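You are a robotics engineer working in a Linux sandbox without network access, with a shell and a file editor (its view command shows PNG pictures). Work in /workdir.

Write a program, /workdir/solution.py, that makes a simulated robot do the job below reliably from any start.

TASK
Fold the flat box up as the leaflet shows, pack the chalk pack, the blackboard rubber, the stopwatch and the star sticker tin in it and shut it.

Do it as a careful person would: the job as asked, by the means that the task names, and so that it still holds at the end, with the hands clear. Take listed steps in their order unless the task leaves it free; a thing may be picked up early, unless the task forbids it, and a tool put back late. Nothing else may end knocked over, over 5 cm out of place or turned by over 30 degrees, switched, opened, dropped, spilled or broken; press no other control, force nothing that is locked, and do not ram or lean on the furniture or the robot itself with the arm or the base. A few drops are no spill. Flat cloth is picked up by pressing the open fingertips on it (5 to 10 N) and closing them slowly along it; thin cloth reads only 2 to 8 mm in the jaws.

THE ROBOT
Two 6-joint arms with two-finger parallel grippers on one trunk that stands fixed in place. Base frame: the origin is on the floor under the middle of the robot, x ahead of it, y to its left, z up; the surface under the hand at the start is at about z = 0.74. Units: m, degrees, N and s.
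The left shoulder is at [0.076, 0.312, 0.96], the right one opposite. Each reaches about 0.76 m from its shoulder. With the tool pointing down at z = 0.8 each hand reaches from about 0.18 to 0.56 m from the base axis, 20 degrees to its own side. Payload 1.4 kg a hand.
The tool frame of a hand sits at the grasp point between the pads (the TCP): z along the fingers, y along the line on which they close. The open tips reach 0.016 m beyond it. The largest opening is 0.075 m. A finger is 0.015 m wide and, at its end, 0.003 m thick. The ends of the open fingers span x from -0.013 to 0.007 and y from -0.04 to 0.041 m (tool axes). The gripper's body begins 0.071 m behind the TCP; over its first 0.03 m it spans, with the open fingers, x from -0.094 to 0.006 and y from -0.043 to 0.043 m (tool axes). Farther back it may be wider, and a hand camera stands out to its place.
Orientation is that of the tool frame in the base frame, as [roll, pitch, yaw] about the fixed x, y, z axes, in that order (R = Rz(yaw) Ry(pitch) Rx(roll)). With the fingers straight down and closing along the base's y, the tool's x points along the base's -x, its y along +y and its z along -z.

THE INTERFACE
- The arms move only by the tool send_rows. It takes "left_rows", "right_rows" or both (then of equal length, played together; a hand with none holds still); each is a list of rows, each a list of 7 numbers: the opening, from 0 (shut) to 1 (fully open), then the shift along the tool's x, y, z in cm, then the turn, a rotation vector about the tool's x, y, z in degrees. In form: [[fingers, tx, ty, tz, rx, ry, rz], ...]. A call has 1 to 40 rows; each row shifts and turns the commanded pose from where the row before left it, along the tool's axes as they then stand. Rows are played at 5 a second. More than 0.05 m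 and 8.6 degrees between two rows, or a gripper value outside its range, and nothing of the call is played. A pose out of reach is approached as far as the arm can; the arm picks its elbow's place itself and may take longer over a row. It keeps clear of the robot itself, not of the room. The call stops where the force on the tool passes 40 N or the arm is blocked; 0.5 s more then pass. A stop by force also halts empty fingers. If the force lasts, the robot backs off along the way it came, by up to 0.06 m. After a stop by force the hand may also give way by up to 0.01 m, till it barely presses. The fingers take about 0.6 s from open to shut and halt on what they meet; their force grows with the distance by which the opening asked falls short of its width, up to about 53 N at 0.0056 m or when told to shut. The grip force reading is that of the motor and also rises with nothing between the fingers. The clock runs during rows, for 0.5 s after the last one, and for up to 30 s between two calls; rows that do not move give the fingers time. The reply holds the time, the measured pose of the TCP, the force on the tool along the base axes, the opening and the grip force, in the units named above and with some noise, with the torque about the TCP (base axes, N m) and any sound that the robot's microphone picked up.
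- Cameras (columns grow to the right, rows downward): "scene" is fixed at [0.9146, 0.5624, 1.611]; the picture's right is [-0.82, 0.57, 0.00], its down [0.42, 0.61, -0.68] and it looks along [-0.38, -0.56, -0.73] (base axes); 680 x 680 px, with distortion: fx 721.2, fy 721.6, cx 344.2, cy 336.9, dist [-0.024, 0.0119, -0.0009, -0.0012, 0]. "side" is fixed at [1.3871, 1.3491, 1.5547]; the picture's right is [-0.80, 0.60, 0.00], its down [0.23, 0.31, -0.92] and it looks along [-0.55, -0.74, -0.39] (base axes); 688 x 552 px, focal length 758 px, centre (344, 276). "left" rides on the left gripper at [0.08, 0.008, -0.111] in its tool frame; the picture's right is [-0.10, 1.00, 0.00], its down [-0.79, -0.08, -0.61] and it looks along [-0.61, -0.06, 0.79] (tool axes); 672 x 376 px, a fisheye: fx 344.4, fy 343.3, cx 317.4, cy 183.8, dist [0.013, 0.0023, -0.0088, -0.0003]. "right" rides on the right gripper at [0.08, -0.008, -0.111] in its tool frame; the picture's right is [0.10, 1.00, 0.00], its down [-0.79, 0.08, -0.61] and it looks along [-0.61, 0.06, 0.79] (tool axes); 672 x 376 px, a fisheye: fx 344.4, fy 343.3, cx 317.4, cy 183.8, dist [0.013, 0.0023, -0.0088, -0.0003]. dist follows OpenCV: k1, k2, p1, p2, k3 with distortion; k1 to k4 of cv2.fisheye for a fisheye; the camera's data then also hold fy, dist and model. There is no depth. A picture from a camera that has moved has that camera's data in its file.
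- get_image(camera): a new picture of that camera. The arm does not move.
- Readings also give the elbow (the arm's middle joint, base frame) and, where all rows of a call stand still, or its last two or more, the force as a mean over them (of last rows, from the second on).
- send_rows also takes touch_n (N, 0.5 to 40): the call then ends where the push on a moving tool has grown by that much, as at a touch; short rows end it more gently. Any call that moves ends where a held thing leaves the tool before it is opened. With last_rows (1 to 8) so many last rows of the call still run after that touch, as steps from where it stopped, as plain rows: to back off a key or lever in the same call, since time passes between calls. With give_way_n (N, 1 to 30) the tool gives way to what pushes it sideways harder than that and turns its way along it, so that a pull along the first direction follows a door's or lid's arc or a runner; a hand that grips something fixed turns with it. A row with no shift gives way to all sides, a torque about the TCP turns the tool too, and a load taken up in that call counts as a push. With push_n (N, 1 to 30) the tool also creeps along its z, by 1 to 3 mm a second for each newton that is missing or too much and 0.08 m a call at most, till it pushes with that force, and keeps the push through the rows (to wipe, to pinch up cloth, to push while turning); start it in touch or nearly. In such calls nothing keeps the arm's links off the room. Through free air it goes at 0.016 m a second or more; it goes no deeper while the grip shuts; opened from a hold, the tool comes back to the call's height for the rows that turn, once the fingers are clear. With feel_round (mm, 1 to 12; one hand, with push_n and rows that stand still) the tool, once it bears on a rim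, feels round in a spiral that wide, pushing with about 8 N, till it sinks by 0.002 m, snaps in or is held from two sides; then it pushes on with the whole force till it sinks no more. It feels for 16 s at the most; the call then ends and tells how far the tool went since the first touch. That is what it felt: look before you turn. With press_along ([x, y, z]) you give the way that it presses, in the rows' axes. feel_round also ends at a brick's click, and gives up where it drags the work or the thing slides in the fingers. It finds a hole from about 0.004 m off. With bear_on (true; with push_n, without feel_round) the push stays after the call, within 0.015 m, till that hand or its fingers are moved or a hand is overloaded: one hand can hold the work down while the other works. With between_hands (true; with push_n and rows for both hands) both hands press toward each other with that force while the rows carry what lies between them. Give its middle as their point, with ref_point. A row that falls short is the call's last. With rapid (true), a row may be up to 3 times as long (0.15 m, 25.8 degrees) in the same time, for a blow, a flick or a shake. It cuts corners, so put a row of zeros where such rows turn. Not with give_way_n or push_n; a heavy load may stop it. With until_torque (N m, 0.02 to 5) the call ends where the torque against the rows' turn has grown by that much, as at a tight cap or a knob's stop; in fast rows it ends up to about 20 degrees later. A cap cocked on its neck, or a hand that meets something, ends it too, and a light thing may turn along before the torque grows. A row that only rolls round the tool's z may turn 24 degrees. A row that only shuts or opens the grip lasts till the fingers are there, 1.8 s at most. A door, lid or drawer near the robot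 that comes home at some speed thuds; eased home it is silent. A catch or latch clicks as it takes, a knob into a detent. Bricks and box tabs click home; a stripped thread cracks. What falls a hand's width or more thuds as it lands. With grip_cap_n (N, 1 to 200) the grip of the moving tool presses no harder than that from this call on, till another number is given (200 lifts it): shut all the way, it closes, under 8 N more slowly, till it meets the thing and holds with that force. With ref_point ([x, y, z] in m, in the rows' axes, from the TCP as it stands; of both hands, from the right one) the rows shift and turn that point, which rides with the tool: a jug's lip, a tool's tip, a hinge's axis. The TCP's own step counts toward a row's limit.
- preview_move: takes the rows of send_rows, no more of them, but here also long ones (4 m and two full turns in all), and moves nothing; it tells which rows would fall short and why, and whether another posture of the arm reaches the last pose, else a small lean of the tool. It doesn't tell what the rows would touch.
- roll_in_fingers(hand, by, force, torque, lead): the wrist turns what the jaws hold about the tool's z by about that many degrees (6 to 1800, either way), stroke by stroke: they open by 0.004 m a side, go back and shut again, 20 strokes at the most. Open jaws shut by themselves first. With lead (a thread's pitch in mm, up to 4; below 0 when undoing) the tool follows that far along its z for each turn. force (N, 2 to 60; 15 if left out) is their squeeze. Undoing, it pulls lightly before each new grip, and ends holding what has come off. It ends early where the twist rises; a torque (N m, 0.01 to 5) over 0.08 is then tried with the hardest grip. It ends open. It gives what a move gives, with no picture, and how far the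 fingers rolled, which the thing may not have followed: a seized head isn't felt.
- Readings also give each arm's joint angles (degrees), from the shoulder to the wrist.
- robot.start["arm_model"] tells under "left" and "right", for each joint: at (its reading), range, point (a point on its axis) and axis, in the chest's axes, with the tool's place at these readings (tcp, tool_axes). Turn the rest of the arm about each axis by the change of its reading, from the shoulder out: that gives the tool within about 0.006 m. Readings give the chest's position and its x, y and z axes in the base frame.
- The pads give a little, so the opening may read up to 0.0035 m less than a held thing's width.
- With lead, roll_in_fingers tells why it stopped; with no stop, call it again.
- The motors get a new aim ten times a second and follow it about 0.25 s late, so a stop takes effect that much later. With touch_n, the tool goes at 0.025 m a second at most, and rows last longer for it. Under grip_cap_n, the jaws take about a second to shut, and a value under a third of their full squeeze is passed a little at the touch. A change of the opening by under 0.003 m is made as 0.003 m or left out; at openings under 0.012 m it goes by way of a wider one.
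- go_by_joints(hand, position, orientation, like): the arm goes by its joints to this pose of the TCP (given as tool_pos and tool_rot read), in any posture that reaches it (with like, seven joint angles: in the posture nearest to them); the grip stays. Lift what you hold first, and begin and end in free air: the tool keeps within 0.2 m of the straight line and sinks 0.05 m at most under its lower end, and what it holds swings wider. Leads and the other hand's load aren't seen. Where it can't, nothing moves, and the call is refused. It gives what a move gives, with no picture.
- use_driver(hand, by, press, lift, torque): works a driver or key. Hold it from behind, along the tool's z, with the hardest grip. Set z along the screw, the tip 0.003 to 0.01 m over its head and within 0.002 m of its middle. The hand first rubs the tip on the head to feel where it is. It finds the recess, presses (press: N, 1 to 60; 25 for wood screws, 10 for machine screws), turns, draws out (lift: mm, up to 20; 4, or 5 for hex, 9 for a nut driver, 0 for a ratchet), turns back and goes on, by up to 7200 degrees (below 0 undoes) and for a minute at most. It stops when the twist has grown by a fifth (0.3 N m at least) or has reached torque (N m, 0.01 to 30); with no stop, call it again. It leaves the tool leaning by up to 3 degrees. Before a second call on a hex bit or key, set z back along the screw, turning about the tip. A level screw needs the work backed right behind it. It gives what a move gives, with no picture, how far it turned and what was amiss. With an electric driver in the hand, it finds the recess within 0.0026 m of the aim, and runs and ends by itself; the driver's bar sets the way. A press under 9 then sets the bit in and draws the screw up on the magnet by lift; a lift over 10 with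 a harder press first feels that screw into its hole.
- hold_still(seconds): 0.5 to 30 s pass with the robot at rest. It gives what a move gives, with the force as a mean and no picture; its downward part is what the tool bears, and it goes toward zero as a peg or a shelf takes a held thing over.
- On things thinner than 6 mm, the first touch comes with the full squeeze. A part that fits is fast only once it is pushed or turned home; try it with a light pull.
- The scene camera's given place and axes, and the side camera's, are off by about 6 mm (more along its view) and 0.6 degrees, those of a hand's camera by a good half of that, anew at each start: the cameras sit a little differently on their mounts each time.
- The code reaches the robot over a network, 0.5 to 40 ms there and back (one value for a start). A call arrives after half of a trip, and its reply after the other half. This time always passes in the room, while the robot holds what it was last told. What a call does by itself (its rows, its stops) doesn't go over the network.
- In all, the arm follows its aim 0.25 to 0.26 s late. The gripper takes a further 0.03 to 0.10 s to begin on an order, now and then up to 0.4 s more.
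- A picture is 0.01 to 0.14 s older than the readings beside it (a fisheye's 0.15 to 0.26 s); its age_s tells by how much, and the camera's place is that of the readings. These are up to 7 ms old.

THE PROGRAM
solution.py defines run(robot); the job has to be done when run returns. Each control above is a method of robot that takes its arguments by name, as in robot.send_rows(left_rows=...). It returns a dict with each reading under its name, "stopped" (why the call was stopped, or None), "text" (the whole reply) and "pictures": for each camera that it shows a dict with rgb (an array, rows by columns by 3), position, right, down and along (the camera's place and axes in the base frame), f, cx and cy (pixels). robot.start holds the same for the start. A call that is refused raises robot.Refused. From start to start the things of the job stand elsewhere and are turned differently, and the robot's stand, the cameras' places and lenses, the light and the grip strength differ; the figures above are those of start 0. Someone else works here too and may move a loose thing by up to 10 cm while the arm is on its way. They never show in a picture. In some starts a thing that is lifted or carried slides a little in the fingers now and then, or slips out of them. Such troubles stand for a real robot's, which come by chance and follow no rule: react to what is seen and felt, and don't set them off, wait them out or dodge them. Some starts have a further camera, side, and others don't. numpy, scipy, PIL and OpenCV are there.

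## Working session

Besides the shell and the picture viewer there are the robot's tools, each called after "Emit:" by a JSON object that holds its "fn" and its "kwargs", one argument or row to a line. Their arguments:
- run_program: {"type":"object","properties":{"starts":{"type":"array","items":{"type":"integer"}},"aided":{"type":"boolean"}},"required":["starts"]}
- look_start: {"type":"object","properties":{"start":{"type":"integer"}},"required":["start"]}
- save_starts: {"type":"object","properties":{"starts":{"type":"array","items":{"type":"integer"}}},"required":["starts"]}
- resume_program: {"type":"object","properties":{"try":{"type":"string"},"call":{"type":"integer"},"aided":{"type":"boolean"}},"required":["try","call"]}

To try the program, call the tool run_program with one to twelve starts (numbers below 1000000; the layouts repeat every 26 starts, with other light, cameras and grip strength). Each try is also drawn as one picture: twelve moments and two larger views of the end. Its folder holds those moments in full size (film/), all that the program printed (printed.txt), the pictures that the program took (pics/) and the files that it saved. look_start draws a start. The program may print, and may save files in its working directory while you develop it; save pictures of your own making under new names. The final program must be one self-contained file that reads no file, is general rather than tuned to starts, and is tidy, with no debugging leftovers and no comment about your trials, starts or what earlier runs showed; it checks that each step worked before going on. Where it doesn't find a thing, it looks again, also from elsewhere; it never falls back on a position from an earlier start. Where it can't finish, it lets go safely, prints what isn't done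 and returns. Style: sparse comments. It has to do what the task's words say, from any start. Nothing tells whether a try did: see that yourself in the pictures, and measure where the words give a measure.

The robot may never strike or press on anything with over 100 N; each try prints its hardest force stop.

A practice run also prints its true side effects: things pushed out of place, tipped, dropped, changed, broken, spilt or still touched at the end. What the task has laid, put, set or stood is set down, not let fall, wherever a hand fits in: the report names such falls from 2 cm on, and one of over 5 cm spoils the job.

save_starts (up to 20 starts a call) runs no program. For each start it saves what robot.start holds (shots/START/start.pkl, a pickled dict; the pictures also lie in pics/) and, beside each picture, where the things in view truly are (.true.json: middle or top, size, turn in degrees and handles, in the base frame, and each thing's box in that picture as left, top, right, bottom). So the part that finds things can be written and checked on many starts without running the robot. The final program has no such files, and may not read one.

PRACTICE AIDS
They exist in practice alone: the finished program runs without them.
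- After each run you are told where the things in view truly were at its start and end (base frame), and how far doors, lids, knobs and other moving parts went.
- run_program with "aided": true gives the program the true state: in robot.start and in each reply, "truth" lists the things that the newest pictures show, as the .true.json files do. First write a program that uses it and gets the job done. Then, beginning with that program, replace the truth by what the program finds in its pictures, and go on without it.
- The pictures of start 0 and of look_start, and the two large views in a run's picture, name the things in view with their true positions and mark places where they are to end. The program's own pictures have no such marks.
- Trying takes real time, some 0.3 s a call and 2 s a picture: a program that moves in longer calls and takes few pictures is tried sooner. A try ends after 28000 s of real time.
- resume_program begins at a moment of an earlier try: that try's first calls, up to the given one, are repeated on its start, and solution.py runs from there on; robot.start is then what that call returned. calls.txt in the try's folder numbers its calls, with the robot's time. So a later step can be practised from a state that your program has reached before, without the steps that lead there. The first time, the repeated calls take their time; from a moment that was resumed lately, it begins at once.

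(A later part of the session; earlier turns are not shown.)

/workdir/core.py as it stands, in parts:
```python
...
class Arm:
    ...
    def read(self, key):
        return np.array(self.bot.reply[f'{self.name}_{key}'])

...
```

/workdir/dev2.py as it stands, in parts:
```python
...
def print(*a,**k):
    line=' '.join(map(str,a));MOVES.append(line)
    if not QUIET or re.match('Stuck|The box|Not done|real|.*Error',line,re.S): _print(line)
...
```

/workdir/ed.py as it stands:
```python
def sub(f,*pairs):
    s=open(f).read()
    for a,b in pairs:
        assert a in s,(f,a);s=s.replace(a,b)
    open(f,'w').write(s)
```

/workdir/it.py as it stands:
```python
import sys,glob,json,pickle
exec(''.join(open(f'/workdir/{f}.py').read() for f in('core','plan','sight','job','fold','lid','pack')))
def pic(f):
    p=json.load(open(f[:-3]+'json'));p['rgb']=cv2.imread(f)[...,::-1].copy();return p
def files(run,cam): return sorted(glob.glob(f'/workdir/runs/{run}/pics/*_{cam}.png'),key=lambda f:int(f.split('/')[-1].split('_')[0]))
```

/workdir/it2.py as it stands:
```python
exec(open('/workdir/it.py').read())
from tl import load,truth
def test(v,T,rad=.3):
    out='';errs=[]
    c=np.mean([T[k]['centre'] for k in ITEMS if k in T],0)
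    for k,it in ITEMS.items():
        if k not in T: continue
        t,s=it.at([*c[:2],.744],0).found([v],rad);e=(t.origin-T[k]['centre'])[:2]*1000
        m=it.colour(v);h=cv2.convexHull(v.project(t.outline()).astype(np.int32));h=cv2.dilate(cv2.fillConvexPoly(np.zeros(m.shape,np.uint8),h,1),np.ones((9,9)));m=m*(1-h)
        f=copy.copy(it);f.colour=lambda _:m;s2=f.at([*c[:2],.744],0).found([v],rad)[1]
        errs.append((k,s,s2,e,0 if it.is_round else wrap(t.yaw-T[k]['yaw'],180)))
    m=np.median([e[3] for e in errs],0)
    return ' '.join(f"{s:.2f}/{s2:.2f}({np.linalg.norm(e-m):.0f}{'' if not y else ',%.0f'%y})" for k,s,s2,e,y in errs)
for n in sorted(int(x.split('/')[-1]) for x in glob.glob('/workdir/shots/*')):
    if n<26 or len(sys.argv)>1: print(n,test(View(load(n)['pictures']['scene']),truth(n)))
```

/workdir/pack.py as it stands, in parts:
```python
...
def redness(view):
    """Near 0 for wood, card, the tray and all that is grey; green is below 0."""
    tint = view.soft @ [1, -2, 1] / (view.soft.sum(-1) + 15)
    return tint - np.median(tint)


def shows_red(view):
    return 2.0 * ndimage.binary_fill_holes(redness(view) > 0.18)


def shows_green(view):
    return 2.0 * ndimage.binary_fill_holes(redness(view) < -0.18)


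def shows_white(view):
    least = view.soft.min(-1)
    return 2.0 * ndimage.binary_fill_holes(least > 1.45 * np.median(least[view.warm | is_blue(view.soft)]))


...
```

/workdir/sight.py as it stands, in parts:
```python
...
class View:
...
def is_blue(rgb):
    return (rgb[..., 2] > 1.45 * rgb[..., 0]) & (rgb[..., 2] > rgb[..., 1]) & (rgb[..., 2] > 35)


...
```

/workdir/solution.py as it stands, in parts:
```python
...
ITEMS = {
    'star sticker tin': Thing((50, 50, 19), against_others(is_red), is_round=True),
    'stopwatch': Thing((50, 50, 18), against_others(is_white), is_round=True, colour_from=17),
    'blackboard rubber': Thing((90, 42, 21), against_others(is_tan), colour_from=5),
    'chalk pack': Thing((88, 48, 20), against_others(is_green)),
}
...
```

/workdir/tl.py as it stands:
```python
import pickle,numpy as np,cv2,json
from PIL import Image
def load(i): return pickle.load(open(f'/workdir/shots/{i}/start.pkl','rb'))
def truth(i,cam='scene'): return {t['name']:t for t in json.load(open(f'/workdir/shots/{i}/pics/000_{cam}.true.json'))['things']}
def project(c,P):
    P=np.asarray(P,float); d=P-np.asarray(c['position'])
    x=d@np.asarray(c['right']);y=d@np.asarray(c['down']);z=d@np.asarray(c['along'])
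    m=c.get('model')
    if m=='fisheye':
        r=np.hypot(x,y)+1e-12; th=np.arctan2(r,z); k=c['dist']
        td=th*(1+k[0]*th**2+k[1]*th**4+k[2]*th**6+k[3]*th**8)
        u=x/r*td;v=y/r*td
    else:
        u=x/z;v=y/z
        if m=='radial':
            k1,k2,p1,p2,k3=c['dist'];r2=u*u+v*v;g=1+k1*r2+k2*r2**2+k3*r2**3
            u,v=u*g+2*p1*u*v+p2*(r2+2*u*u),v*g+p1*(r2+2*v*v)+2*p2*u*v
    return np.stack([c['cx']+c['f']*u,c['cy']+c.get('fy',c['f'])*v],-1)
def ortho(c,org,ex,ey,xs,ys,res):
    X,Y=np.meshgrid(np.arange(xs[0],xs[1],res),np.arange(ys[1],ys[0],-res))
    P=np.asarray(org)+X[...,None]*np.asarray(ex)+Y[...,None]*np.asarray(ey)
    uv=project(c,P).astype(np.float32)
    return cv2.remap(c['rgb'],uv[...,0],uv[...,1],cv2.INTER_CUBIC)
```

```bash
cd /workdir && cat sight.py
```

```text
# ---------------------------------------------------------------- seeing the box

HALF_OUTLINES = {
    'side': [(150.8, -83), (150.8, 83)],
    'front ear': [(149.5, -84), (149, -125), (139, -142), (104.5, -142), (104.5, -86)],
    'back ear': [(104.5, 86), (104.5, 138.5), (140, 138.5), (149, 122), (149.5, 84)],
    'wing': [(99, 142), (117.5, 154), (137.8, 186), (137.8, 274), (99, 289)],
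    'front': [(102, -88), (102, -135)],
    'inner': [(98.5, -143), (96.5, -190.5), (75, -190.5), (39, -193), (0, -190.5)],
    'back': [(102, 88), (102, 135)],
    'tuck': [(92, 300), (82, 338.5), (0, 338.5)],
}
NAMES = list(PANELS)
EXTENTS = np.array([PANELS[name][3] for name in NAMES], float)


def _edges():
    """Short pieces of the blank's cut edges and creases: panel, the panel hinged there, middle, way along, way out."""
    lines = [('base', 'base', (s * 41, -79.5), (s * 72, -79.5)) for s in (-1, 1)]
    for name, (parent, out, distance, (x0, x1, y0, y1)) in PANELS.items():
        if parent:
            ends = [(out[0] * distance, y) for y in (y0, y1)] if out[0] else [(x, out[1] * distance) for x in (x0, x1)]
            lines.append((parent, name, *ends))
    for part, half in HALF_OUTLINES.items():
        for s, side in ((-1, 'left'), (1, 'right')):
            name = part if part in PANELS else f'{side} {part}'
            lines += [(name, None, (s * a[0], a[1]), (s * b[0], b[1])) for a, b in zip(half, half[1:])]
    pieces = []
    for name, hinged, a, b in lines:
        a, b = np.array([*a, MID]), np.array([*b, MID])
        n = max(1, round(np.linalg.norm(b - a) / 14))
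        out = np.cross(unit(b - a), Z)
        out *= np.sign(out[:2] @ (a[:2] - EXTENTS[NAMES.index(name)].reshape(2, 2).mean(1))) * (hinged is None)
        pieces += [(NAMES.index(name), NAMES.index(hinged or name), a + (b - a) * (i + 0.5) / n, unit(b - a), out)
                   for i in range(n)]
    beside_slots = [piece[2][1] == -86.5 and 32 < abs(piece[2][0]) < 80 for piece in pieces]
    return (np.array(column)[~np.array(beside_slots)] for column in zip(*pieces))


OWNER, HINGED, SPOTS, TANGENTS, OUTWARD = _edges()
IS_CUT = OUTWARD.any(1)
PITCH = 0.5  # mm between the samples of a profile across an edge


def panel_frames(box):
    return tuple(np.array(part) for part in zip(*(box.frame(name) for name in NAMES)))


def family(name):
    return [name] + [kin for child in NAMES if PANELS[child][0] == name for kin in family(child)]


def belongs(names):
    return np.isin(OWNER, [NAMES.index(name) for name in names])


def edge_points(box, names=NAMES):
    R, t = panel_frames(box)
    return (np.einsum('nij,nj->ni', R[OWNER], SPOTS * MM) + t[OWNER])[belongs(names)]


def sample(image, uv):
    flat = np.clip(uv, -9, 9999).reshape(-1, uv.shape[-2], 2).astype(np.float32)
    values = cv2.remap(image, flat, None, cv2.INTER_LINEAR, borderValue=(np.nan,) * 3)
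    return values.reshape(uv.shape[:-1] + image.shape[2:])


def credit(strength):
    """How much an edge response of about 1 or more speaks for an edge there; nothing where the view is blocked."""
    return np.nan_to_num(strength / (1 + np.abs(strength)) - 0.4)


class View:
    def __init__(self, picture):
        self.lens = picture
        self.pose = camera_pose(picture)
        self.rgb = picture['rgb'].astype(np.float32)
        self.soft = cv2.GaussianBlur(self.rgb, (0, 0), 1.5)
        self.warm = self.soft[..., 0] > 1.15 * self.soft[..., 2] + 5
        size, self.play = (11, 0.5) if picture.get('model') == 'fisheye' else (5, 0.06)
        self.foreign = cv2.morphologyEx((~self.warm).astype(np.uint8), cv2.MORPH_OPEN, np.ones((size, size)))
        self.near_card = cv2.dilate(1 - self.foreign, np.ones((7, 7))).astype(np.float32)
        self.tone = self.card_tone = self.tone_without(self.foreign)

    def tone_without(self, mask):
        tone = np.log(self.rgb + 10)
        tone[cv2.dilate(mask, np.ones((5, 5))) > 0] = np.nan
        return tone

    def hidden_by(self, balls, radii):
        """Take only these balls to block the view, and whatever else isn't card or wood to lie behind the box."""
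        offsets, mask = (balls - self.pose[0]) @ self.pose[1], np.zeros_like(self.foreign)
        sizes = 1.1 * self.lens['f'] * np.arcsin(np.minimum(radii / np.linalg.norm(offsets, axis=1), 1))
        for uv, size in zip(self.project(balls)[offsets[:, 2] > 0], sizes[offsets[:, 2] > 0]):
            cv2.circle(mask, uv.astype(int).tolist(), int(size), 1, -1)
        self.tone = self.tone_without(self.foreign * mask)
        return self

    def turned(self, w):
        view = copy.copy(self)
        view.pose = self.pose[0], spin(w) @ self.pose[1]
        return view

    def project(self, points, pose=None):
        position, axes = pose or self.pose
        x, y, z = np.moveaxis((points - position) @ axes, -1, 0)
        k = [*self.lens.get('dist', ()), 0, 0, 0, 0, 0]
        if self.lens.get('model') == 'fisheye':
            r = np.hypot(x, y) + 1e-12
            a = np.minimum(np.arctan2(r, z), 1.5)
            gain = a * np.polyval([k[3], k[2], k[1], k[0], 1], a * a) / r
            u, v = x * gain, y * gain
        else:
            x, y = np.clip(np.array([x, y]) / np.maximum(z, 1e-3), -1.2, 1.2)
            r = x * x + y * y
            gain = np.polyval([k[4], k[1], k[0], 1], r)
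            u = x * gain + 2 * k[2] * x * y + k[3] * (r + 2 * x * x)
            v = y * gain + k[2] * (r + 2 * y * y) + 2 * k[3] * x * y
        return np.stack([self.lens['cx'] + self.lens['f'] * u, self.lens['cy'] + self.lens.get('fy', self.lens['f']) * v], -1)

    def shows(self, points):
        uv = self.project(points)
        return ((uv > 4) & (uv < np.array(self.rgb.shape[1::-1]) - 5)).all(-1)


class Edges:
    """The pieces of edge that a view should show of a box, with what the picture holds across each of them."""

    def __init__(self, view, box, chosen=True, in_picture=True):
        self.view = view
        R, t = panel_frames(box)
        eye = np.einsum('nij,ni->nj', R, view.pose[0] - t) / MM
        sight = unit(eye[OWNER] - SPOTS)
        spots = SPOTS + Z * (MID * np.sign(sight[:, 2]) * ((sight * OUTWARD).sum(1) < 0.15))[:, None]
        points = np.einsum('nij,nj->ni', R[OWNER], spots * MM) + t[OWNER]
        near = np.einsum('kij,nki->nkj', R, points[:, None] - t) / MM
        share = (MID - near[..., 2]) / (eye[:, 2] - near[..., 2] + 1e-9)
        hit = (near + share[..., None] * (eye - near))[..., :2]
        hidden = ((hit > EXTENTS[:, ::2] + 1) & (hit < EXTENTS[:, 1::2] - 1)).all(-1) & (share > 0.008)
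        slant = np.linalg.norm(np.cross(sight, TANGENTS), axis=1)
        is_line = ~IS_CUT & (np.einsum('ni,ni->n', R[OWNER, :, 2], R[HINGED, :, 2]) > 0.85)
        shown = ~hidden.any(1) & (slant > 0.35) & ~(is_line & (np.abs(sight[:, 2]) < 0.4 * slant))
        self.index = np.flatnonzero(chosen & shown & (view.shows(points) | (not in_picture)))
        self.spots, self.points, self.owner = spots[self.index], points[self.index], OWNER[self.index]
        self.tangents = np.einsum('nij,nj->ni', R[self.owner], TANGENTS[self.index])
        self.is_line = is_line[self.index]
        self.is_face = ((sight * OUTWARD).sum(1) > 0.35)[self.index]
        self.uv = view.project(self.points)
        self.along = view.project(self.points + self.tangents * MM) - self.uv
        self.normal = unit(self.along[:, ::-1] * [1, -1])
        across = unit(np.cross(self.tangents, self.points - view.pose[0]))
        self.scale = np.abs(((view.project(self.points + across * MM) - self.uv) * self.normal).sum(1))

    def strength(self, reach):
        """Edge response up to `reach` mm to either side: a dark band for an open crease, else flutes or a change of colour."""
        n = round(reach / PITCH)
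        if not len(self.index):
            return np.zeros((0, 2 * n + 1))
        across = np.arange(-n - 18, n + 19)[:, None, None] * PITCH * (self.normal * self.scale[:, None])[:, None, None]
        uv = self.uv[:, None, None] + across + np.linspace(-6, 6, 7)[:, None] * self.along[:, None, None]
        strips = sample(self.view.tone, np.swapaxes(uv, 1, 2))
        profile, ripple = strips.mean(1), strips.mean(3).std(1)

        def blur(values, mm, order=0):
            return ndimage.gaussian_filter1d(values, mm / PITCH, 1, order, truncate=2.3)

        band = (blur(profile, 4) - blur(profile, 2)).mean(2) / 0.008
        change = blur(np.sqrt((blur(profile, 1.1, 1) ** 2).mean(2)), 1.2) / 0.007
        flutes = np.maximum(blur(ripple, 1.3) - blur(ripple, 4), 0) / 0.006
        change = np.where(self.is_face[:, None], 0.8 * blur(change, 1) + flutes, change)
        near_card = sample(self.view.near_card, uv[:, :, 3])
        return (np.where(self.is_line[:, None], band, change) * near_card)[:, 18:-18]

    def shares(self):
        """Pieces that fall on one another in the picture share what it shows there."""
        apart = self.uv[:, None] - self.uv
        across = np.abs((apart * self.normal).sum(-1)) < 3 * self.scale
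        along = np.abs((apart * self.along).sum(-1)) < 7 * (self.along ** 2).sum(1)
        return 1 / (across & along & (np.abs(self.normal @ self.normal.T) > 0.95)).sum(0).clip(1)

    def match(self, reach):
        strength = self.strength(reach)
        self.seen = np.isfinite(strength).mean(1) > 0.6
        strength = np.nan_to_num(strength)
        rows, n = np.arange(len(strength)), strength.shape[1] // 2
        best = (strength * (1 - 0.4 * np.linspace(-1, 1, 2 * n + 1) ** 2))[:, 1:-1].argmax(1) + 1
        a, b, c = (strength[rows, best + i] for i in (-1, 0, 1))
        self.offset = (best - n + np.clip(0.5 * (a - c) / np.minimum(a - 2 * b + c, -1e-6), -2, 2)) * PITCH
        self.found = self.seen & (b > 0.7) & (np.abs(self.offset) < reach - PITCH)
        self.weight = self.found * self.shares() * np.minimum(b / 2, 1) / np.hypot(0.8, 0.4 / self.scale)
        return self

    def shifts(self, points=None, pose=None):
        uv = self.view.project(self.points if points is None else points, pose)
        return ((uv - self.uv) * self.normal).sum(1) / self.scale

    def misses(self, points=None, pose=None):
        return (self.shifts(points, pose) - self.offset) * self.weight

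    def carried(self, frames):
        R, t = frames
        return np.einsum('nij,nj->ni', R[self.owner], self.spots * MM) + t[self.owner]


def table_grid(corner, shape, cell, height=TABLE):
    i, j = np.mgrid[:shape[0], :shape[1]]
    return np.stack([corner[0] + i * cell, corner[1] + j * cell, np.full(shape, height)], -1)


def search(view, box, radius, yaws, cell=0.002):
    """Slide and turn the box's low edges over the picture as it lies on the table; gives the best place."""
    n, border = round(radius / cell), round(0.42 / cell)
    corner = box.origin[:2] - (n + border) * cell
    image = sample(view.card_tone, view.project(table_grid(corner, (2 * (n + border) + 1,) * 2, cell, TABLE + 0.003)))
    blocked = cv2.dilate(np.isnan(image[..., 0]).astype(np.uint8), np.ones((7, 7))) > 0
    image = np.nan_to_num(image)
    i, j = np.mgrid[-6:7, -6:7] * cell / MM
    maps = {}
    for k in range(18):
        c, s = heading(10 * k)[:2]
        across, window = j * c - i * s, np.exp(-0.5 * ((i * c + j * s) / 5) ** 2)
        narrow, wide, fine = (w / w.sum() for w in (window * np.exp(-0.5 * (across / mm) ** 2) for mm in (2.3, 4.6, 1.6)))
        band = cv2.filter2D(image.mean(2), -1, wide - narrow) / 0.008
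        change = np.sqrt((cv2.filter2D(image, -1, fine * across / 1.6 ** 2) ** 2).mean(2)) / 0.012
        for is_line, strength in ((True, band), (False, change)):
            maps[k, is_line] = cv2.blur(np.where(blocked, 0, credit(strength) + 0.2 * is_line), (2, 2)).astype(np.float32)
    best = -np.inf, box
    eye = view.pose[0]
    for yaw in yaws:
        turned = box.at(box.origin, box.yaw + yaw)
        edges = Edges(view, turned, in_picture=False)
        ends = np.array([edges.points, edges.points + edges.tangents * MM])
        ends = eye + (ends - eye) * ((eye[2] - TABLE - 0.003) / (eye[2] - ends[..., 2:]))
        bins = np.rint(np.degrees(np.arctan2(*(ends[1] - ends[0]).T[1::-1])) / 10).astype(int) % 18
        cells = np.rint((ends[0, :, :2] - box.origin[:2]) / cell).astype(int)
        low = (edges.points[:, 2] < TABLE + 0.06) & (np.abs(cells) < border).all(1)
        total = np.zeros((2 * n + 1,) * 2, np.float32)
        for (a, b), k, is_line in zip(cells[low] + border, bins[low], edges.is_line[low]):
            total += maps[k, is_line][a:a + 2 * n + 1, b:b + 2 * n + 1]
        if total.max() > best[0]:
            shift = (np.array(np.unravel_index(total.argmax(), total.shape)) - n) * cell
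            best = total.max(), box.at(box.origin + [*shift, 0], turned.yaw)
    return best


def soften(misses, scale):
    return np.sign(misses) * scale * np.sqrt(np.log1p((misses / scale) ** 2))


def shifted(box, d):
    """The box moved by mm along the table and turned by degrees."""
    return box.at(box.origin + [d[0] * MM, d[1] * MM, 0], box.yaw + d[2])


def best_shift(views, box, chosen, reach=60):
    grid = np.mgrid[-30:31:2, -30:31:2, -9:9.1:1].reshape(3, -1).T
    total = -((grid / [12, 12, 4]) ** 2).sum(1)
    for view in views:
        edges = Edges(view, box, chosen)
        credits = ndimage.maximum_filter1d(credit(edges.strength(reach)), 3, 1)
        credits[:, [0, -1]] = 0
        slopes = np.array([edges.shifts(edges.carried(panel_frames(shifted(box, d)))) for d in np.eye(3)])
        for row, slope in zip(credits, slopes.T):
            total += row.take(np.rint((grid @ slope + reach) / PITCH).astype(int), mode='clip')
    return shifted(box, grid[total.argmax()])


def evidence(views, box, chosen=True):
    edges = [Edges(view, box, chosen) for view in views]
    return sum(credit(e.strength(1)).max(1, initial=-1) @ e.shares() for e in edges)


def best_angle(views, box, name, doubt, chosen):
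    """The fold's likeliest angle, and by how much rival angles leave it in doubt."""
    angles = box.angles[name] + np.arange(-2 * doubt, 2 * doubt + 1, 1.5 if name in ('back', 'lid') else 2.5)
    angles = angles[(angles > (-65 if 'ear' in name else -6)) & (angles < {'inner': 100, 'back': 92, 'lid': 94}.get(name, 125))]
    scores = [evidence(views, box.folded({name: angle}), chosen) for angle in angles] - 0.4 * ((angles - box.angles[name]) / doubt) ** 2
    best = angles[scores.argmax()]
    return box.folded({name: best}), np.sqrt(np.average((angles - best) ** 2, weights=np.exp(1.5 * (scores - scores.max()))))


def refine(views, box, doubts, chosen):
    """Fit the box's place and folds to the nearest edges, with a little play in each camera's aim."""
    prior = np.r_[20, 20, 6, list(doubts.values()), np.repeat([view.play for view in views], 3)]
    first = 3 + len(doubts)

    def model(d):
        return shifted(box, d).folded({name: box.angles[name] + change for name, change in zip(doubts, d[3:])})

    def aimed(d):
        return [view.turned(np.radians(w)) for view, w in zip(views, d[first:].reshape(-1, 3))]

    def misses(d):
        frames = panel_frames(model(d))
        return np.concatenate([soften(e.misses(e.carried(frames), view.pose), reach / 3) / 2
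                               for e, view in zip(edges, aimed(d))] + [d / prior])

    d = np.zeros(len(prior))
    for reach in (7, 4, 3):
        edges = [Edges(view, model(d), chosen).match(reach) for view in aimed(d)]
        fit = least_squares(misses, d, xtol=1e-3, ftol=1e-3, max_nfev=8)
        d = fit.x
    spread = np.sqrt(np.diag(np.linalg.inv(fit.jac.T @ fit.jac)))
    share = sum(e.found.sum() for e in edges) / (20 + sum(e.seen.sum() for e in edges))
    return aimed(d), model(d), share, {'place': spread[:2].max(), **dict(zip(doubts, spread[3:]))}


def track(views, box, doubts):
    """Fit the box to the views; `doubts` has the degrees by which folds may be off.

    Gives the box, the evidence for it, the share of its edges that were found, and how far off each fold may still be.
    """
    def settled(names):
        return ~belongs([kin for name in names for kin in family(name)])

    unsure, rivals = [name for name in NAMES if name in doubts], {}
    box = best_shift(views, box, settled(unsure))
    aimed, box = refine(views, box, {}, settled(unsure))[:2]
    for i, name in enumerate(unsure):
        box, rivals[name] = best_angle(aimed, box, name, doubts[name], settled(unsure[i + 1:]))
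    aimed, box, share, spread = refine(views, box, {name: doubts.get(name, 2) for name in NAMES if box.angles[name] and name != 'top'}, True)
    return box, evidence(aimed, box), share, {**spread, **{name: max(spread.get(name, 0), rivals[name]) for name in unsure}}


# ---------------------------------------------------------------- calibration

SCENE_DOUBT = np.array([0.008] * 3 + [0.011] * 3)
HAND_DOUBT = np.array([0.015] * 3 + [0.07] * 3)
ARM_DOUBT = np.array([0.03] * 6 + [0.004] * 3 + [0.006] * 3 + [1e-4, 0.001, 0.002, 0.01, 0.03, 0.01])
FINGERTIPS = np.array([[7, -38.5, 11.5], [7, 38.5, 11.5]]) * MM


def resect(view, box, doubt, reaches):
    """Move the camera till the flat blank's edges fit; gives the number found and the pose's covariance."""
    position, axes = view.pose
    d = np.zeros(6)

    def pose(d):
        return position + d[:3], spin(d[3:]) @ axes

    for reach in reaches:
        edges = Edges(view, box).match(reach)
        fit = least_squares(lambda d: np.r_[soften(edges.misses(pose=pose(d)), reach / 3) / 2, d / doubt], d,
                            x_scale=0.01, max_nfev=12)
        d = fit.x
        view.pose = pose(d)
    return edges, np.linalg.inv(fit.jac.T @ fit.jac)


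class Fix:
    """Where a picture puts its camera relative to the flat blank."""

    def __init__(self, view, box):
        self.view, self.given = view, view.pose
        box = search(view, box, 0.05, np.arange(-9, 10, 1.5))[1]
        (position, axes), points, fits = view.pose, Edges(view, box).points, []
        pivot = points.sum(0) / max(len(points), 1)
        for zoom, *tilt in product((1, 0.92, 1.08), (0, -0.07, 0.07), (0, -0.07, 0.07)):
            Q = spin([*tilt, 0])
            view.pose = pivot + zoom * Q @ (position - pivot), Q @ axes
            edges, covariance = resect(view, box, HAND_DOUBT, (12, 9, 6, 4, 3))
            fits.append((evidence([view], box), edges, covariance, view.pose))
            if edges.found.sum() > 0.87 * edges.seen.sum():
                break
        _, edges, self.covariance, view.pose = max(fits, key=lambda fit: fit[0])
        self.good = edges.found.sum() > max(30, 0.6 * edges.seen.sum())
        self.position, self.axes = box.R.T @ (view.pose[0] - box.origin), box.R.T @ view.pose[1]

    def errors(self, box, pose, doubt):
        turned = unspin(pose[1] @ (box.R @ self.axes).T)
        root = np.linalg.cholesky(self.covariance + np.diag(doubt ** 2))
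        return np.linalg.solve(root, np.r_[pose[0] - box.origin - box.R @ self.position, turned])


def find_fingertips(views, guesses):
    """The open fingers stay put in a hand camera's pictures while the bright table changes behind them."""
    image = cv2.GaussianBlur(np.percentile([view.rgb[..., 0] for view in views], 70, 0), (0, 0), 0.7)
    found = []
    for corner in guesses.astype(int) - [30, 32]:
        patch = cv2.resize(image[corner[1]:corner[1] + 70, corner[0]:corner[0] + 60], None, fx=4, fy=4)
        labels = ndimage.label(patch < (np.median(patch[:32]) + np.percentile(patch[-40:], 10)) / 2)[0]
        rows, columns = np.nonzero(labels == np.bincount(labels[-4:].ravel(), minlength=2)[1:].argmax() + 1)
        if not len(rows) or rows.min() < 32:
            return None
        found.append(corner + [columns[rows < rows.min() + 8].mean() / 4 - 0.375, rows.min() / 4 - 0.5])
    return np.array(found)


def calibrate(box, scene, fixes):
    """Find the arms' errors and the blank's true place together; `fixes` has each arm's joint angles and fix per picture."""
    tips = {}
    for arm, own in fixes.items():
        views = [fix.view for _, fix in own]
        tips[arm] = find_fingertips(views, views[0].project(FINGERTIPS, arm.mounted(np.zeros(18))))

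    def misses(x):
        place = shifted(box, x[:3])
        out = [scene.errors(place, scene.given, SCENE_DOUBT)]
        for (arm, own), errors in zip(fixes.items(), x[3:].reshape(2, 18) * ARM_DOUBT):
            poses = zip(*arm.camera(np.array([q for q, _ in own]), errors))
            out += [soften(fix.errors(place, pose, np.array([0.001] * 3 + [0.004] * 3)), 2)
                    for (_, fix), pose in zip(own, poses) if fix.good]
            if tips[arm] is not None:
                out.append(soften((own[0][1].view.project(FINGERTIPS, arm.mounted(errors)) - tips[arm]).ravel() / 0.7, 3))
        return np.concatenate(out + [x[3:]])

    fit = least_squares(misses, np.zeros(39), ftol=1e-4, max_nfev=40)
    for arm, errors in zip(fixes, fit.x[3:].reshape(2, 18) * ARM_DOUBT):
        arm.errors = errors
    return shifted(box, fit.x[:3])


# ---------------------------------------------------------------- the table and what stands on it


def is_blue(rgb):
    return (rgb[..., 2] > 1.45 * rgb[..., 0]) & (rgb[..., 2] > rgb[..., 1]) & (rgb[..., 2] > 35)


class Table:
    """The top as the pictures show it. What lies beyond its far part, the leaflet above all, counts as tall."""

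    CELL, CORNER = 0.005, np.array([0, -0.9])

    def __init__(self, views, box, tray):
        grid = table_grid(self.CORNER, (220, 360), self.CELL)
        votes = np.zeros(grid.shape[:2])
        for view in views:
            red = view.soft[..., 0]
            wood = red > 1.35 * view.soft[..., 2]
            top = wood & (red > 0.62 * np.percentile(red * wood, 90)) | is_blue(view.soft)
            vote = (2.0 * top - (~top & (view.soft.max(2) > 90))).astype(np.float32)
            votes += np.nan_to_num(sample(vote, view.project(grid))) * (unit(view.pose[0] - grid)[..., 2] > 0.4)
        blank = (np.abs(box.local(grid)[..., :2] - [0, 73]) < [160, 275]).all(-1)
        labels = ndimage.label(ndimage.binary_opening((votes > 0) | blank | (tray.distance(grid) < 0.015), iterations=3))[0]
        top = ndimage.binary_fill_holes(labels == np.bincount(labels.ravel(), minlength=2)[1:].argmax() + 1)
        bare = ndimage.binary_opening(top & ~blank, iterations=2) | (np.linalg.norm(grid - box.origin, axis=-1) < 0.08)
        hull = cv2.convexHull(np.argwhere(bare)[:, ::-1].astype(np.int32))
        hull = cv2.fillConvexPoly(np.zeros(top.shape, np.uint8), hull, 1)
        self.inset = (ndimage.distance_transform_edt(hull) - ndimage.distance_transform_edt(1 - hull)) * self.CELL
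        self.right_end = grid[top][:, 1].min()
        far = (np.hypot(grid[..., 0], grid[..., 1]) > 0.62) & (grid[..., 0] > 0.5 + 0.2 * grid[..., 1])
        self.clearance = ndimage.distance_transform_edt(top | ~far) * self.CELL

    def _read(self, chart, points):
        cells = (points[..., :2] - self.CORNER).reshape(-1, 2).T / self.CELL
        return ndimage.map_coordinates(chart, cells, order=1, mode='nearest').reshape(points.shape[:-1])

    def support(self, points):
        return self._read(self.inset, points)

    def distance(self, points):
        clearance = self._read(self.clearance, points)
        return clearance + 0.25 * (points[..., 2] - TABLE) * np.minimum(clearance / 0.02, 1)


class Thing:
    """An upright block or disc, known by its colour. `origin` is the middle of its underside."""

    def __init__(self, size, colour, is_round=False, colour_from=0):
        self.size, self.colour, self.is_round, self.colour_from = np.array(size, float), colour, is_round, colour_from
        self.origin, self.yaw = TABLE * Z, 0

    def at(self, origin, yaw):
        thing = copy.copy(self)
        thing.origin, thing.yaw = np.array(origin, float), yaw
        return thing

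    def point(self, p):
        return self.origin + np.asarray(p, float) @ turn(Z, self.yaw).T * MM

    def outline(self, bottom=0):
        ring = np.array([heading(a)[:2] for a in range(0, 360, 15)])
        if not self.is_round:
            ring /= np.abs(ring).max(1, keepdims=True)
        return self.point([(*(self.size[:2] / 2 * spot), z) for spot in ring for z in (bottom, self.size[2])])

    def distance(self, points):
        p = np.abs((points - self.origin) @ turn(Z, self.yaw) / MM - Z * self.size[2] / 2)
        if self.is_round:
            p = np.stack([np.hypot(p[..., 0], p[..., 1]), 0 * p[..., 0], p[..., 2]], -1)
        return np.linalg.norm(np.maximum(p - self.size / 2, 0), axis=-1) * MM

    def fitted(self, views, radius, yaws, cell):
        """Where its silhouette best covers its colour, and how well: up to 1, for each view that shows it whole."""
        n, half = round(radius / cell), round((np.hypot(*self.size[:2]) / 2 + 40) * MM / cell)
        height = self.origin[2] + self.size[2] * MM
        grid = table_grid(self.origin[:2] - (n + half) * cell, (2 * (n + half) + 1,) * 2, cell, height)
        charts = [np.nan_to_num(sample(self.colour(view).astype(np.float32), view.project(grid))) for view in views]
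        best = -np.inf, self
        for yaw in yaws:
            points, total = self.at(self.origin, self.yaw + yaw).outline(self.colour_from), 0
            for view, chart in zip(views, charts):
                eye = view.pose[0]
                shadow = eye + (points - eye) * ((eye[2] - height) / (eye[2] - points[:, 2:]))
                hull = cv2.convexHull(np.rint(16 * ((shadow - self.origin)[:, 1::-1] / cell + half)).astype(np.int32))
                shape = cv2.fillConvexPoly(np.zeros((2 * half + 1,) * 2, np.float32), hull, 1, shift=4)
                rim = shape - cv2.GaussianBlur(shape, (0, 0), 0.008 / cell)
                total = total + cv2.matchTemplate(chart, rim / np.abs(rim).sum(), cv2.TM_CCORR)
            if total.max() > best[0]:
                shift = (np.array(np.unravel_index(total.argmax(), total.shape)) - n) * cell
                best = total.max(), self.at(self.origin + [*shift, 0], self.yaw + yaw)
        return best

    def found(self, views, radius, turns=90):
        """The thing at its place within `radius` of here, and how sure that is."""
        thing = self.fitted(views, radius, [0] if self.is_round else range(-turns, turns, 5), 0.004)[1]
        score, thing = thing.fitted(views, 0.012, [0] if self.is_round else np.arange(-4, 4.1, 1), 0.001)
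        return thing, score


TRAY = Thing((240, 210, 12), lambda view: 1.0 * is_blue(view.soft) - view.warm)
```

```bash
cd /workdir && cat job.py main.py
```

```text
# ---------------------------------------------------------------- choosing moves

HOVER = 0.06 * Z


def natural(arm, p, lean=0, twist=0):
    """The camera and the lean toward the arm's own base."""
    inward = np.degrees(np.arctan2(0.3 * arm.side - p[1], 0.06 - p[0]))
    return attitude(inward + twist, lean, inward)


def lean_of(aim):
    return np.degrees(np.arccos(np.clip(-aim.R[2, 2], -1, 1)))


def margins(arm, paths, obstacles=(), other=None):
    """The least room along each of some equally long paths."""
    sweep = Sweep(arm, [aim for path in paths for aim in path])
    room = np.min([sweep.room] + [sweep.gap_from(thing) for thing in obstacles], 0)
    if other:
        room = np.minimum(room, sweep.gap_to(other))
    return room.reshape(len(paths), -1).min(1)


def about(aim, p, axis, degrees):
    Q = turn(axis, degrees)
    return aim.but(p=p + Q @ (aim.p - p), R=Q @ aim.R)


def carried(aim, old, new):
    Q = turn(Z, new.yaw - old.yaw)
    return aim.but(p=new.origin + Q @ (aim.p - old.origin), R=Q @ aim.R)


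def between(old, new, share):
    return old.at(old.origin + (new.origin - old.origin) * share, old.yaw + wrap(new.yaw - old.yaw) * share)


def slack(aim):
    return aim.but(force=np.zeros(3))


def backed(aim, distance, **changes):
    return slack(aim).but(-distance * aim.R[:, 2], **changes)


def widths(aim, *mm):
    return [aim.but(width=w * MM) for w in mm]


# ---------------------------------------------------------------- looking


class Station:
    """The robot with what it knows of the box, the table and the tray."""

    def __init__(self, robot):
        self.bot = Bot(robot)
        self.arms = self.left, self.right = self.bot.left, self.bot.right
        self.box = Box([0.4, -0.1, TABLE], -120)
        self.scene = View(robot.start['pictures']['scene'])
        self.lenses = {arm: View(robot.start['pictures'][arm.name]) for arm in self.arms}
        self.table = self.tray = self.kept_free = None
        self.outcomes, self.goes = [{}], Counter()
        self.chance = np.random.default_rng(0)

    def other(self, arm):
        return self.right if arm is self.left else self.left

    @property
    def around(self):
        return [thing for thing in (self.table, self.tray and Grown(self.tray, 0.012)) if thing]

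    def go(self, goals, *more):
        berth = 0
        for chance in (None, self.chance, self.chance, self.chance):
            try:
                if travel(self.bot, goals, [self.box, *self.around, *more], berth, chance):
                    return
            except Short as reason:
                self.note(reason)
                berth = 0.03
        raise Again('no free way for the arms')

    def note(self, *what):
        pass

    def scene_view(self):
        view = View(self.bot.call('get_image', camera='scene')['pictures']['scene'])
        view.pose = self.scene.pose
        return view

    def hand_view(self, arm):
        self.bot.wait(0.5)
        view = View(self.bot.call('get_image', camera=arm.name)['pictures'][arm.name])
        view.joints = arm.joints_of(view.pose)
        view.pose = arm.camera(view.joints, arm.errors)
        return view

    def in_sight(self, arm, aims, points):
        """How many of the points the hand's camera has in its picture, clear of the fingers, at each aim."""
        lens, counts = self.lenses[arm], []
        for aim in aims:
            pose = aim.tcp + aim.R @ arm.mount[0], aim.R @ arm.mount[1]
            u, v = (lens.project(points, pose) / lens.rgb.shape[1::-1]).T
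            near = np.linalg.norm(points - pose[0], axis=1) < 0.45
            counts.append((near & (np.abs(u - 0.5) < 0.47) & (v > 0.03) & (v < 0.7)).sum())
        return np.array(counts)

    def viewpoints(self, arm, points):
        """Poses from which the hand's camera shows a good part of the points, the best first."""
        aims = []
        for _ in range(700):
            p = np.r_[points.mean(0)[:2] + self.chance.uniform(-0.22, 0.22, 2), TABLE + self.chance.uniform(0.08, 0.19)]
            aims.append(Aim(p, attitude(*self.chance.uniform(0, [360, 35, 360])), arm.aim.width))
        free = margins(arm, [[aim] for aim in aims], [Grown(thing, 0.015) for thing in [self.box, *self.around]]) > 0.022
        aims = [aim for aim, ok in zip(aims, free) if ok and aim.p[0] > 0.2]
        counts = self.in_sight(arm, aims, points)
        return [aims[i] for i in np.argsort(-counts) if counts[i] > 0.45 * counts.max()]

    def stand_aside(self, points, arms=None):
        """Park the arms where they hide least of the points from the scene camera."""
        eye, goals = self.scene.pose[0], {}
        for arm in arms or self.arms:
            places = parking(arm)[:3]
            balls = Sweep(arm, places).balls
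            shadows = eye + (balls - eye) * ((eye[2] - TABLE) / (eye[2] - balls[..., 2:]))
            hidden = (np.linalg.norm(shadows[:, :, None] - points, axis=-1).min(1) < 0.07).mean(1)
            there = np.array([np.linalg.norm(place.p - arm.aim.p) < 0.01 for place in places])
            goals[arm] = places[np.argmin(hidden + [0.04, 0, 0.06] - 0.07 * there)]
        self.go(goals)

    def chart(self, views):
        self.table = Table(views, self.box, self.tray)
        self.right.wall = min(self.right.wall, self.table.right_end - 0.035)

    def find_blank(self):
        """Look for the flat blank with the scene camera, and with the hands' if that fails."""
        views = [self.scene]
        for attempt in range(5):
            if attempt:
                arm = self.arms[attempt % 2]
                self.go({arm: parking(arm)[1 + attempt // 2].but(R=natural(arm, parking(arm)[1 + attempt // 2].p))})
                views.append(self.hand_view(arm))
            else:
                self.stand_aside(edge_points(self.box))
                views.append(self.scene_view())
            box = search(views[-1], Box([0.4, 0, TABLE], 0), 0.36, range(0, 360, 2))[1]
            pose = views[-1].pose
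            good, views[-1].pose = Fix(views[-1], box).good, pose
            if good:
                self.box, self.tray = box, TRAY.at((0.5, 0.1, TABLE), 0).found(views, 0.55)[0]
                self.chart(views)
                return views
        raise GiveUp('the flat box is nowhere to be seen')

    def tour(self, arm, count=9):
        """Picture the flat blank from postures that differ as much as they can."""
        aims = self.viewpoints(arm, edge_points(self.box))
        joints = np.array([inverse(arm.side, aim.tcp, aim.R)[0] for aim in aims]) * [2, 1.5, 1.5, 1, 1.3, 0.6]
        chosen = [0] if aims else []
        while len(chosen) < min(count, len(aims)):
            chosen.append(np.linalg.norm(joints[:, None] - joints[chosen], axis=-1).min(1).argmax())
        fixes = []
        while chosen:
            nearest = min(chosen, key=lambda i: np.abs(inverse(arm.side, aims[i].tcp, aims[i].R)[0] - arm.q).max())
            chosen.remove(nearest)
            with suppress(Again):
                self.go({arm: aims[nearest].but(width=SPAN)})
                view = self.hand_view(arm)
                fixes.append((view.joints, Fix(view, self.box)))
        self.stand_aside(edge_points(self.box), [arm])
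        return fixes

    def survey(self):
        """Find the blank, and use it to learn where the hands and the cameras really are."""
        given = self.scene.pose
        for _ in range(3):
            self.scene.pose = given
            views = self.find_blank()
            fixes = {arm: self.tour(arm) for arm in self.arms}
            scene = self.scene_view()
            now = search(scene, self.box, 0.12, range(-20, 21, 2))[1]
            before = search(views[1], self.box, 0.04, range(-4, 5, 2))[1]
            if np.linalg.norm(now.origin - before.origin) > 0.007 or min(sum(f.good for _, f in own) for own in fixes.values()) < 5:
                continue
            self.box = calibrate(self.box, Fix(scene, now), fixes)
            for arm, own in fixes.items():
                arm.aim = Aim(arm.tip(), arm.pose()[1], SPAN)
                for q, fix in own:
                    fix.view.pose = arm.camera(q, arm.errors)
                    views.append(fix.view)
            Q = turn(Z, self.box.yaw - now.yaw)
            scene.pose = self.box.origin + Q @ (given[0] - now.origin), Q @ given[1]
            resect(scene, self.box, SCENE_DOUBT, (8, 5, 3, 3))
            views[0].pose = views[1].pose = scene.pose
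            self.scene, self.tray = scene, self.tray.found(views + [scene], 0.15)[0]
            self.chart(views + [scene])
            return
        raise GiveUp('the cameras could not be squared with the flat box')

    def box_view(self, arm=None):
        view = self.hand_view(arm) if arm else self.scene_view()
        balls = np.concatenate([arm_balls(own.side, own.joints(), np.array(own.width)) for own in self.arms])
        return view.hidden_by(balls, np.tile(RADII, 2) + 0.025)

    def glance(self):
        return [self.box_view()] + [self.box_view(arm) for arm in self.arms
                                    if self.in_sight(arm, [arm.aim], edge_points(self.box))[0] > 20]

    def expect(self, *outcomes):
        """In each outcome, the likeliest first, folds come to some angle give or take some degrees; its first fold matters most."""
        self.outcomes = outcomes
        self.box = self.box.folded({name: angle for name, (angle, _) in outcomes[0].items()})

    def fit(self, views, place):
        """The outcome that fits best: the share of its edges that were found, the box, and what is still vague."""
        fits = []
        for rank, folds in enumerate(self.outcomes):
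            doubts = {name: doubt for name, (_, doubt) in folds.items() if doubt}
            box, score, share, spread = track(views, place.folded({name: angle for name, (angle, _) in folds.items()}), doubts)
            vague = [name for name in list(doubts)[:1] if spread[name] > max(3, doubts[name] / 8)]
            fits.append((score - 2 * rank, share * (spread['place'] < 2), box, vague))
        best, share, box, vague = max(fits, key=lambda fit: fit[0])
        rivals = [rival for score, _, rival, _ in fits if score > best - 6]
        return share, box, vague + [name for name in NAMES if any(abs(rival.angles[name] - box.angles[name]) > 20 for rival in rivals)]

    def look(self):
        """Find the box and its doubtful folds anew, from elsewhere if need be."""
        views = self.glance()
        for attempt in range(6):
            share, box, vague = fit = self.fit(views, self.box)
            if share < 0.6 and attempt:
                moved = search(views[0], self.box, 0.14 * attempt, range(-30 * attempt, 30 * attempt + 1, 2))[1]
                share, box, vague = max(fit, self.fit(views, moved), key=lambda fit: fit[0])
            if share > 0.6 and (not vague or attempt > 2):
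                self.box, self.outcomes = box, [{}]
                return
            if share > 0.6:
                self.box = self.box.at(box.origin, box.yaw)
            with suppress(Again):
                if attempt == 0:
                    self.stand_aside(edge_points(self.box))
                    views[0] = self.box_view()
                else:
                    arm = self.arms[attempt % 2]
                    for aim in self.viewpoints(arm, edge_points(self.box, vague or NAMES))[:1]:
                        self.go({arm: aim})
                        views.append(self.box_view(arm))
        raise GiveUp('the box is out of sight')

    def approach(self, goals, *more):
        """Go to where a step begins, and make sure that the box has stayed where it was."""
        self.go(goals, *more)
        self.confirm(goals, *more)

    def confirm(self, goals, *more):
        arm = max(goals, key=lambda arm: self.in_sight(arm, [arm.aim], edge_points(self.box))[0])
        edges = Edges(self.box_view(arm), self.box).match(4)
        if edges.found.sum() < 0.55 * edges.seen.sum() + 4:
            before = self.box
            self.look()
            if np.abs(before.local(self.box.point((0, 100, 0))) - [0, 100, 0]).max() > 3 or abs(before.yaw - self.box.yaw) > 1.5:
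                raise Again('the box has moved')
            self.go(goals, *more)


# ---------------------------------------------------------------- the job


def do_job(job):
    stages = {'finding the flat box': job.prepare, 'folding its walls': job.walls, 'folding its lid': job.lid_flaps,
              'packing it': job.pack, 'shutting it': job.close}
    for i, stage in enumerate(stages.values()):
        try:
            stage()
        except (GiveUp, Again, job.bot.robot.Refused) as reason:
            print(f'Stuck at: {reason}. Not done: {", ".join(list(stages)[i:])}.')
            break
    else:
        print('The box is folded, packed and shut.')
    job.withdraw()
    if job.tray_home:
        print('Not done: putting the tray back.')


def run(robot):
    do_job(Packer(robot))
```

```bash
cd /workdir && export OMP_NUM_THREADS=1 OPENBLAS_NUM_THREADS=1 && cat > it3.py <<'E'
exec(open('/workdir/it.py').read())
from tl import load,truth
tiles=[]
for n in [0,3,6,10,13,18,22,25]:
    v=View(load(n)['pictures']['scene']);T=truth(n)
    c=np.mean([T[k]['centre'] for k in ITEMS if k in T],0)
    u=v.project(c).astype(int)
    s=(slice(max(u[1]-90,0),max(u[1]-90,0)+180),slice(max(u[0]-100,0),max(u[0]-100,0)+200))
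    im=v.rgb[s].astype(np.uint8)
    t=np.zeros((180,200,3),np.uint8);t[:im.shape[0],:im.shape[1]]=im
    tiles.append(cv2.resize(t,None,fx=2,fy=2))
    r=redness(v)
    def at(k,dz=0.0):
        uv=v.project(np.array(T[k]['centre'])+[0,0,.01]).astype(int);p=(slice(uv[1]-7,uv[1]+8),slice(uv[0]-7,uv[0]+8))
        return f"{np.percentile(r[p],[10,50,90]).round(2)} {np.median(v.soft[p],(0,1)).round()}"
    print(n,*[at(k) for k in ITEMS if k in T],'|',np.median(v.soft.min(-1)[v.warm|is_blue(v.soft)]).round())
cv2.imwrite('/tmp/a.png',np.vstack([np.hstack(tiles[:4]),np.hstack(tiles[4:])])[...,::-1])
E
python it3.py
```

```text
0 [-0.1   0.22  0.3 ] [171.  88.  79.] [0.01 0.01 0.03] [220. 221. 218.] [-0.03 -0.03 -0.02] [173. 145.  97.] [-0.18 -0.08 -0.04] [135. 166. 149.] | 93.0
3 [-0.13  0.17  0.29] [164.  95.  80.] [0.   0.   0.02] [202. 212. 216.] [-0.03 -0.03 -0.02] [169. 147. 104.] [-0.18 -0.11 -0.06] [118. 159. 146.] | 99.0
6 [-0.08  0.11  0.23] [189. 124.  82.] [0.01 0.01 0.02] [229. 230. 223.] [-0.02 -0.02 -0.01] [175. 145.  97.] [-0.17 -0.13 -0.07] [124. 164. 139.] | 94.0
10 [-0.04  0.17  0.32] [163.  84.  64.] [0.   0.01 0.02] [218. 217. 209.] [-0.02 -0.01  0.01] [153. 120.  79.] [-0.3  -0.22 -0.1 ] [ 74. 123.  93.] | 92.0
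13 [0.05 0.13 0.21] [184. 102. 101.] [0.   0.   0.01] [241. 242. 247.] [-0.02 -0.01  0.02] [163. 136. 102.] [-0.17 -0.13 -0.08] [104. 149. 131.] | 108.0
18 [0.13 0.28 0.37] [151.  62.  61.] [0.   0.   0.01] [215. 227. 225.] [-0.03 -0.02 -0.  ] [141. 117.  81.] [-0.33 -0.24 -0.17] [ 65. 120.  93.] | 91.0
22 [0.01 0.11 0.19] [101.  70.  78.] [0.   0.   0.01] [69. 74. 84.] [-0.01 -0.    0.01] [139. 113.  80.] [-0.13 -0.1  -0.06] [ 99. 123. 104.] | 73.0
25 [-0.06  0.16  0.3 ] [176. 100.  72.] [0.   0.01 0.02] [228. 224. 213.] [-0.02 -0.01 -0.01] [162. 129.  83.] [-0.2  -0.16 -0.08] [109. 149. 121.] | 94.0
```

View /tmp/a.png

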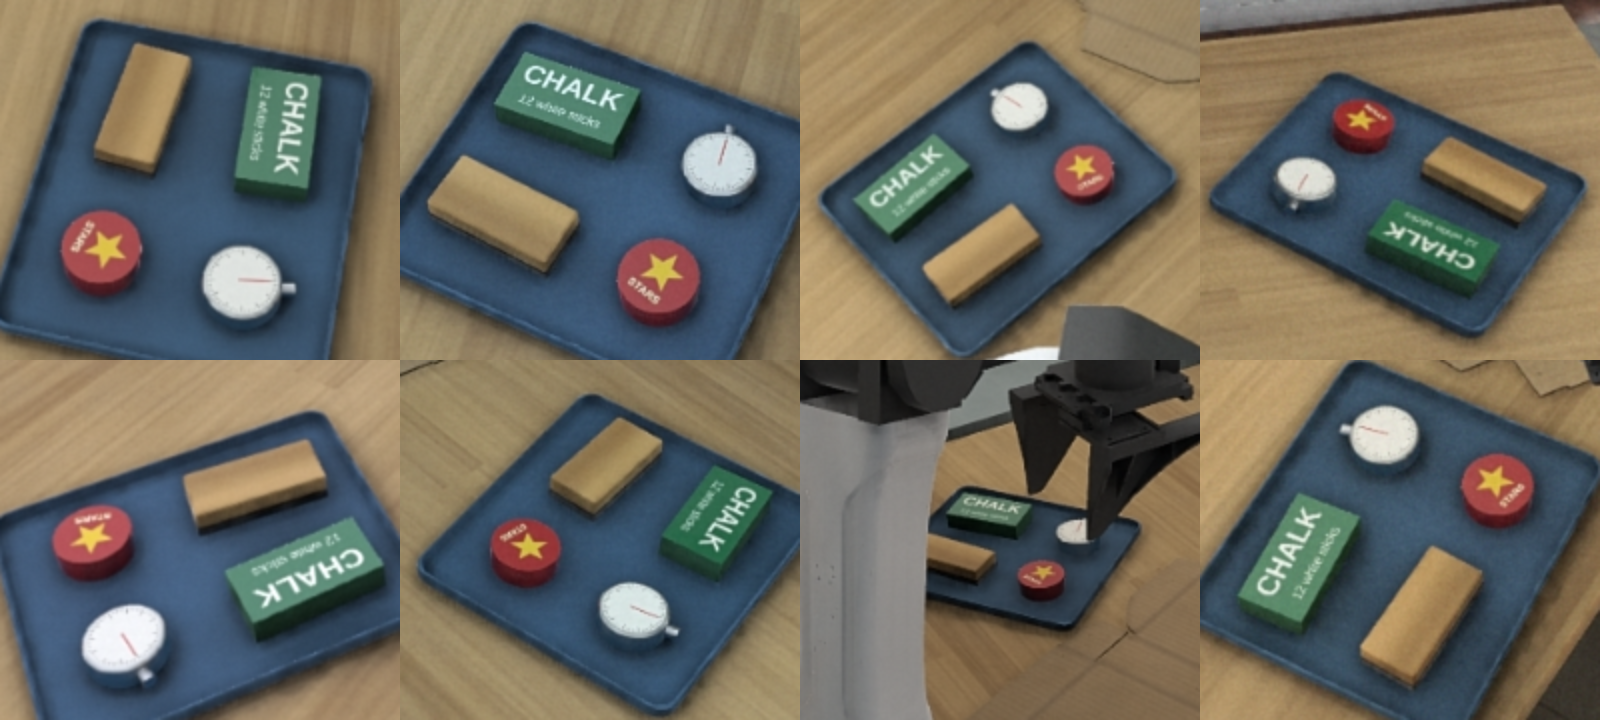

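```bash
cd /workdir && export OMP_NUM_THREADS=1 OPENBLAS_NUM_THREADS=1 && python - <<'E'
from ed import sub
sub('pack.py',("""def shows_red(view):
    return 2.0 * ndimage.binary_fill_holes(redness(view) > 0.18)


def shows_green(view):
    return 2.0 * ndimage.binary_fill_holes(redness(view) < -0.18)


def shows_white(view):
    least = view.soft.min(-1)
    return 2.0 * ndimage.binary_fill_holes(least > 1.45 * np.median(least[view.warm | is_blue(view.soft)]))
""","""def solid(mask):
    return 2.0 * ndimage.binary_fill_holes(cv2.morphologyEx(mask.astype(np.uint8), cv2.MORPH_CLOSE, np.ones((5, 5))))


def shows_red(view):
    return solid(redness(view) > 0.14)


def shows_green(view):
    return solid(redness(view) < -0.1)


def shows_white(view):
    least = view.soft.min(-1)
    bright = least > 1.5 * np.median(least[view.warm | is_blue(view.soft)])
    return solid(bright & (least > 0.72 * cv2.dilate(least, np.ones((13, 13)))))
"""))
E
python it2.py
```

```text
0 0.90/0.00(1) 0.63/0.19(3) 0.86/0.44(1) 0.87/0.04(2,1)
1 0.88/0.00(1) 0.59/0.10(4) 0.71/0.32(2,1) 0.77/0.03(0,-3)
2 0.91/0.00(1) 0.60/0.03(4) 0.77/0.43(1) 0.89/0.04(3,1)
3 0.91/0.00(2) 0.58/0.13(6) 0.70/0.53(2,-1) 0.82/0.05(0)
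4 0.89/0.00(0) 0.67/0.36(2) 0.86/0.35(0) 0.88/0.04(2,-1)
5 0.90/0.00(1) 0.60/0.28(3) 0.82/0.45(1,2) 0.81/0.04(3,-2)
6 0.88/0.00(2) 0.65/0.38(3) 0.78/0.54(1,3) 0.86/0.02(1,-1)
7 0.90/0.00(2) 0.61/0.39(7) 0.81/0.39(2,1) 0.87/0.03(2)
8 0.84/0.00(0) 0.58/0.36(7) 0.68/0.36(1,-2) 0.76/0.01(0,-1)
9 0.87/0.00(1) 0.64/0.36(3) 0.80/0.37(1,1) 0.88/0.03(1,1)
10 0.88/0.00(1) 0.51/0.52(364) 0.76/0.32(3,1) 0.86/0.01(1)
11 0.89/0.00(1) 0.62/0.39(5) 0.74/0.43(1,-1) 0.82/0.03(2)
12 0.91/0.00(1) 0.69/0.16(4) 0.80/0.35(2,-1) 0.88/0.04(3,1)
13 0.90/0.00(1) 0.63/0.15(6) 0.71/0.36(2) 0.83/0.04(1)
14 0.89/0.00(1) 0.61/0.06(8) 0.80/0.39(2,-1) 0.85/0.04(1,-2)
15 0.90/0.00(1) 0.65/0.17(0) 0.75/0.42(1,-1) 0.91/0.04(2,-1)
16 0.90/0.00(1) 0.62/0.18(5) 0.82/0.39(1,1) 0.87/0.04(1)
17 0.91/0.00(1) 0.61/0.18(4) 0.81/0.41(1,1) 0.88/0.05(1,-1)
18 0.89/0.00(0) 0.56/0.10(4) 0.70/0.34(0,-4) 0.88/0.04(2,-1)
19 0.89/0.00(1) 0.56/0.09(7) 0.68/0.37(0,-3) 0.81/0.04(1)
20 0.91/0.00(1) 0.63/0.16(5) 0.79/0.44(0,-3) 0.89/0.04(2)
21 0.87/0.00(1) 0.69/0.38(4) 0.87/0.42(1) 0.88/0.02(1)
22 0.63/0.00(90) 0.36/0.36(230) 0.55/0.56(150,-31) 0.52/0.00(94,-3)
23 0.92/0.00(0) 0.62/0.16(6) 0.83/0.47(1) 0.88/0.04(1,-1)
24 0.88/0.00(3) 0.55/0.35(8) 0.75/0.40(0) 0.83/0.01(0,-1)
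25 0.91/0.00(1) 0.63/0.26(2) 0.87/0.41(0) 0.89/0.04(1,-1)
```

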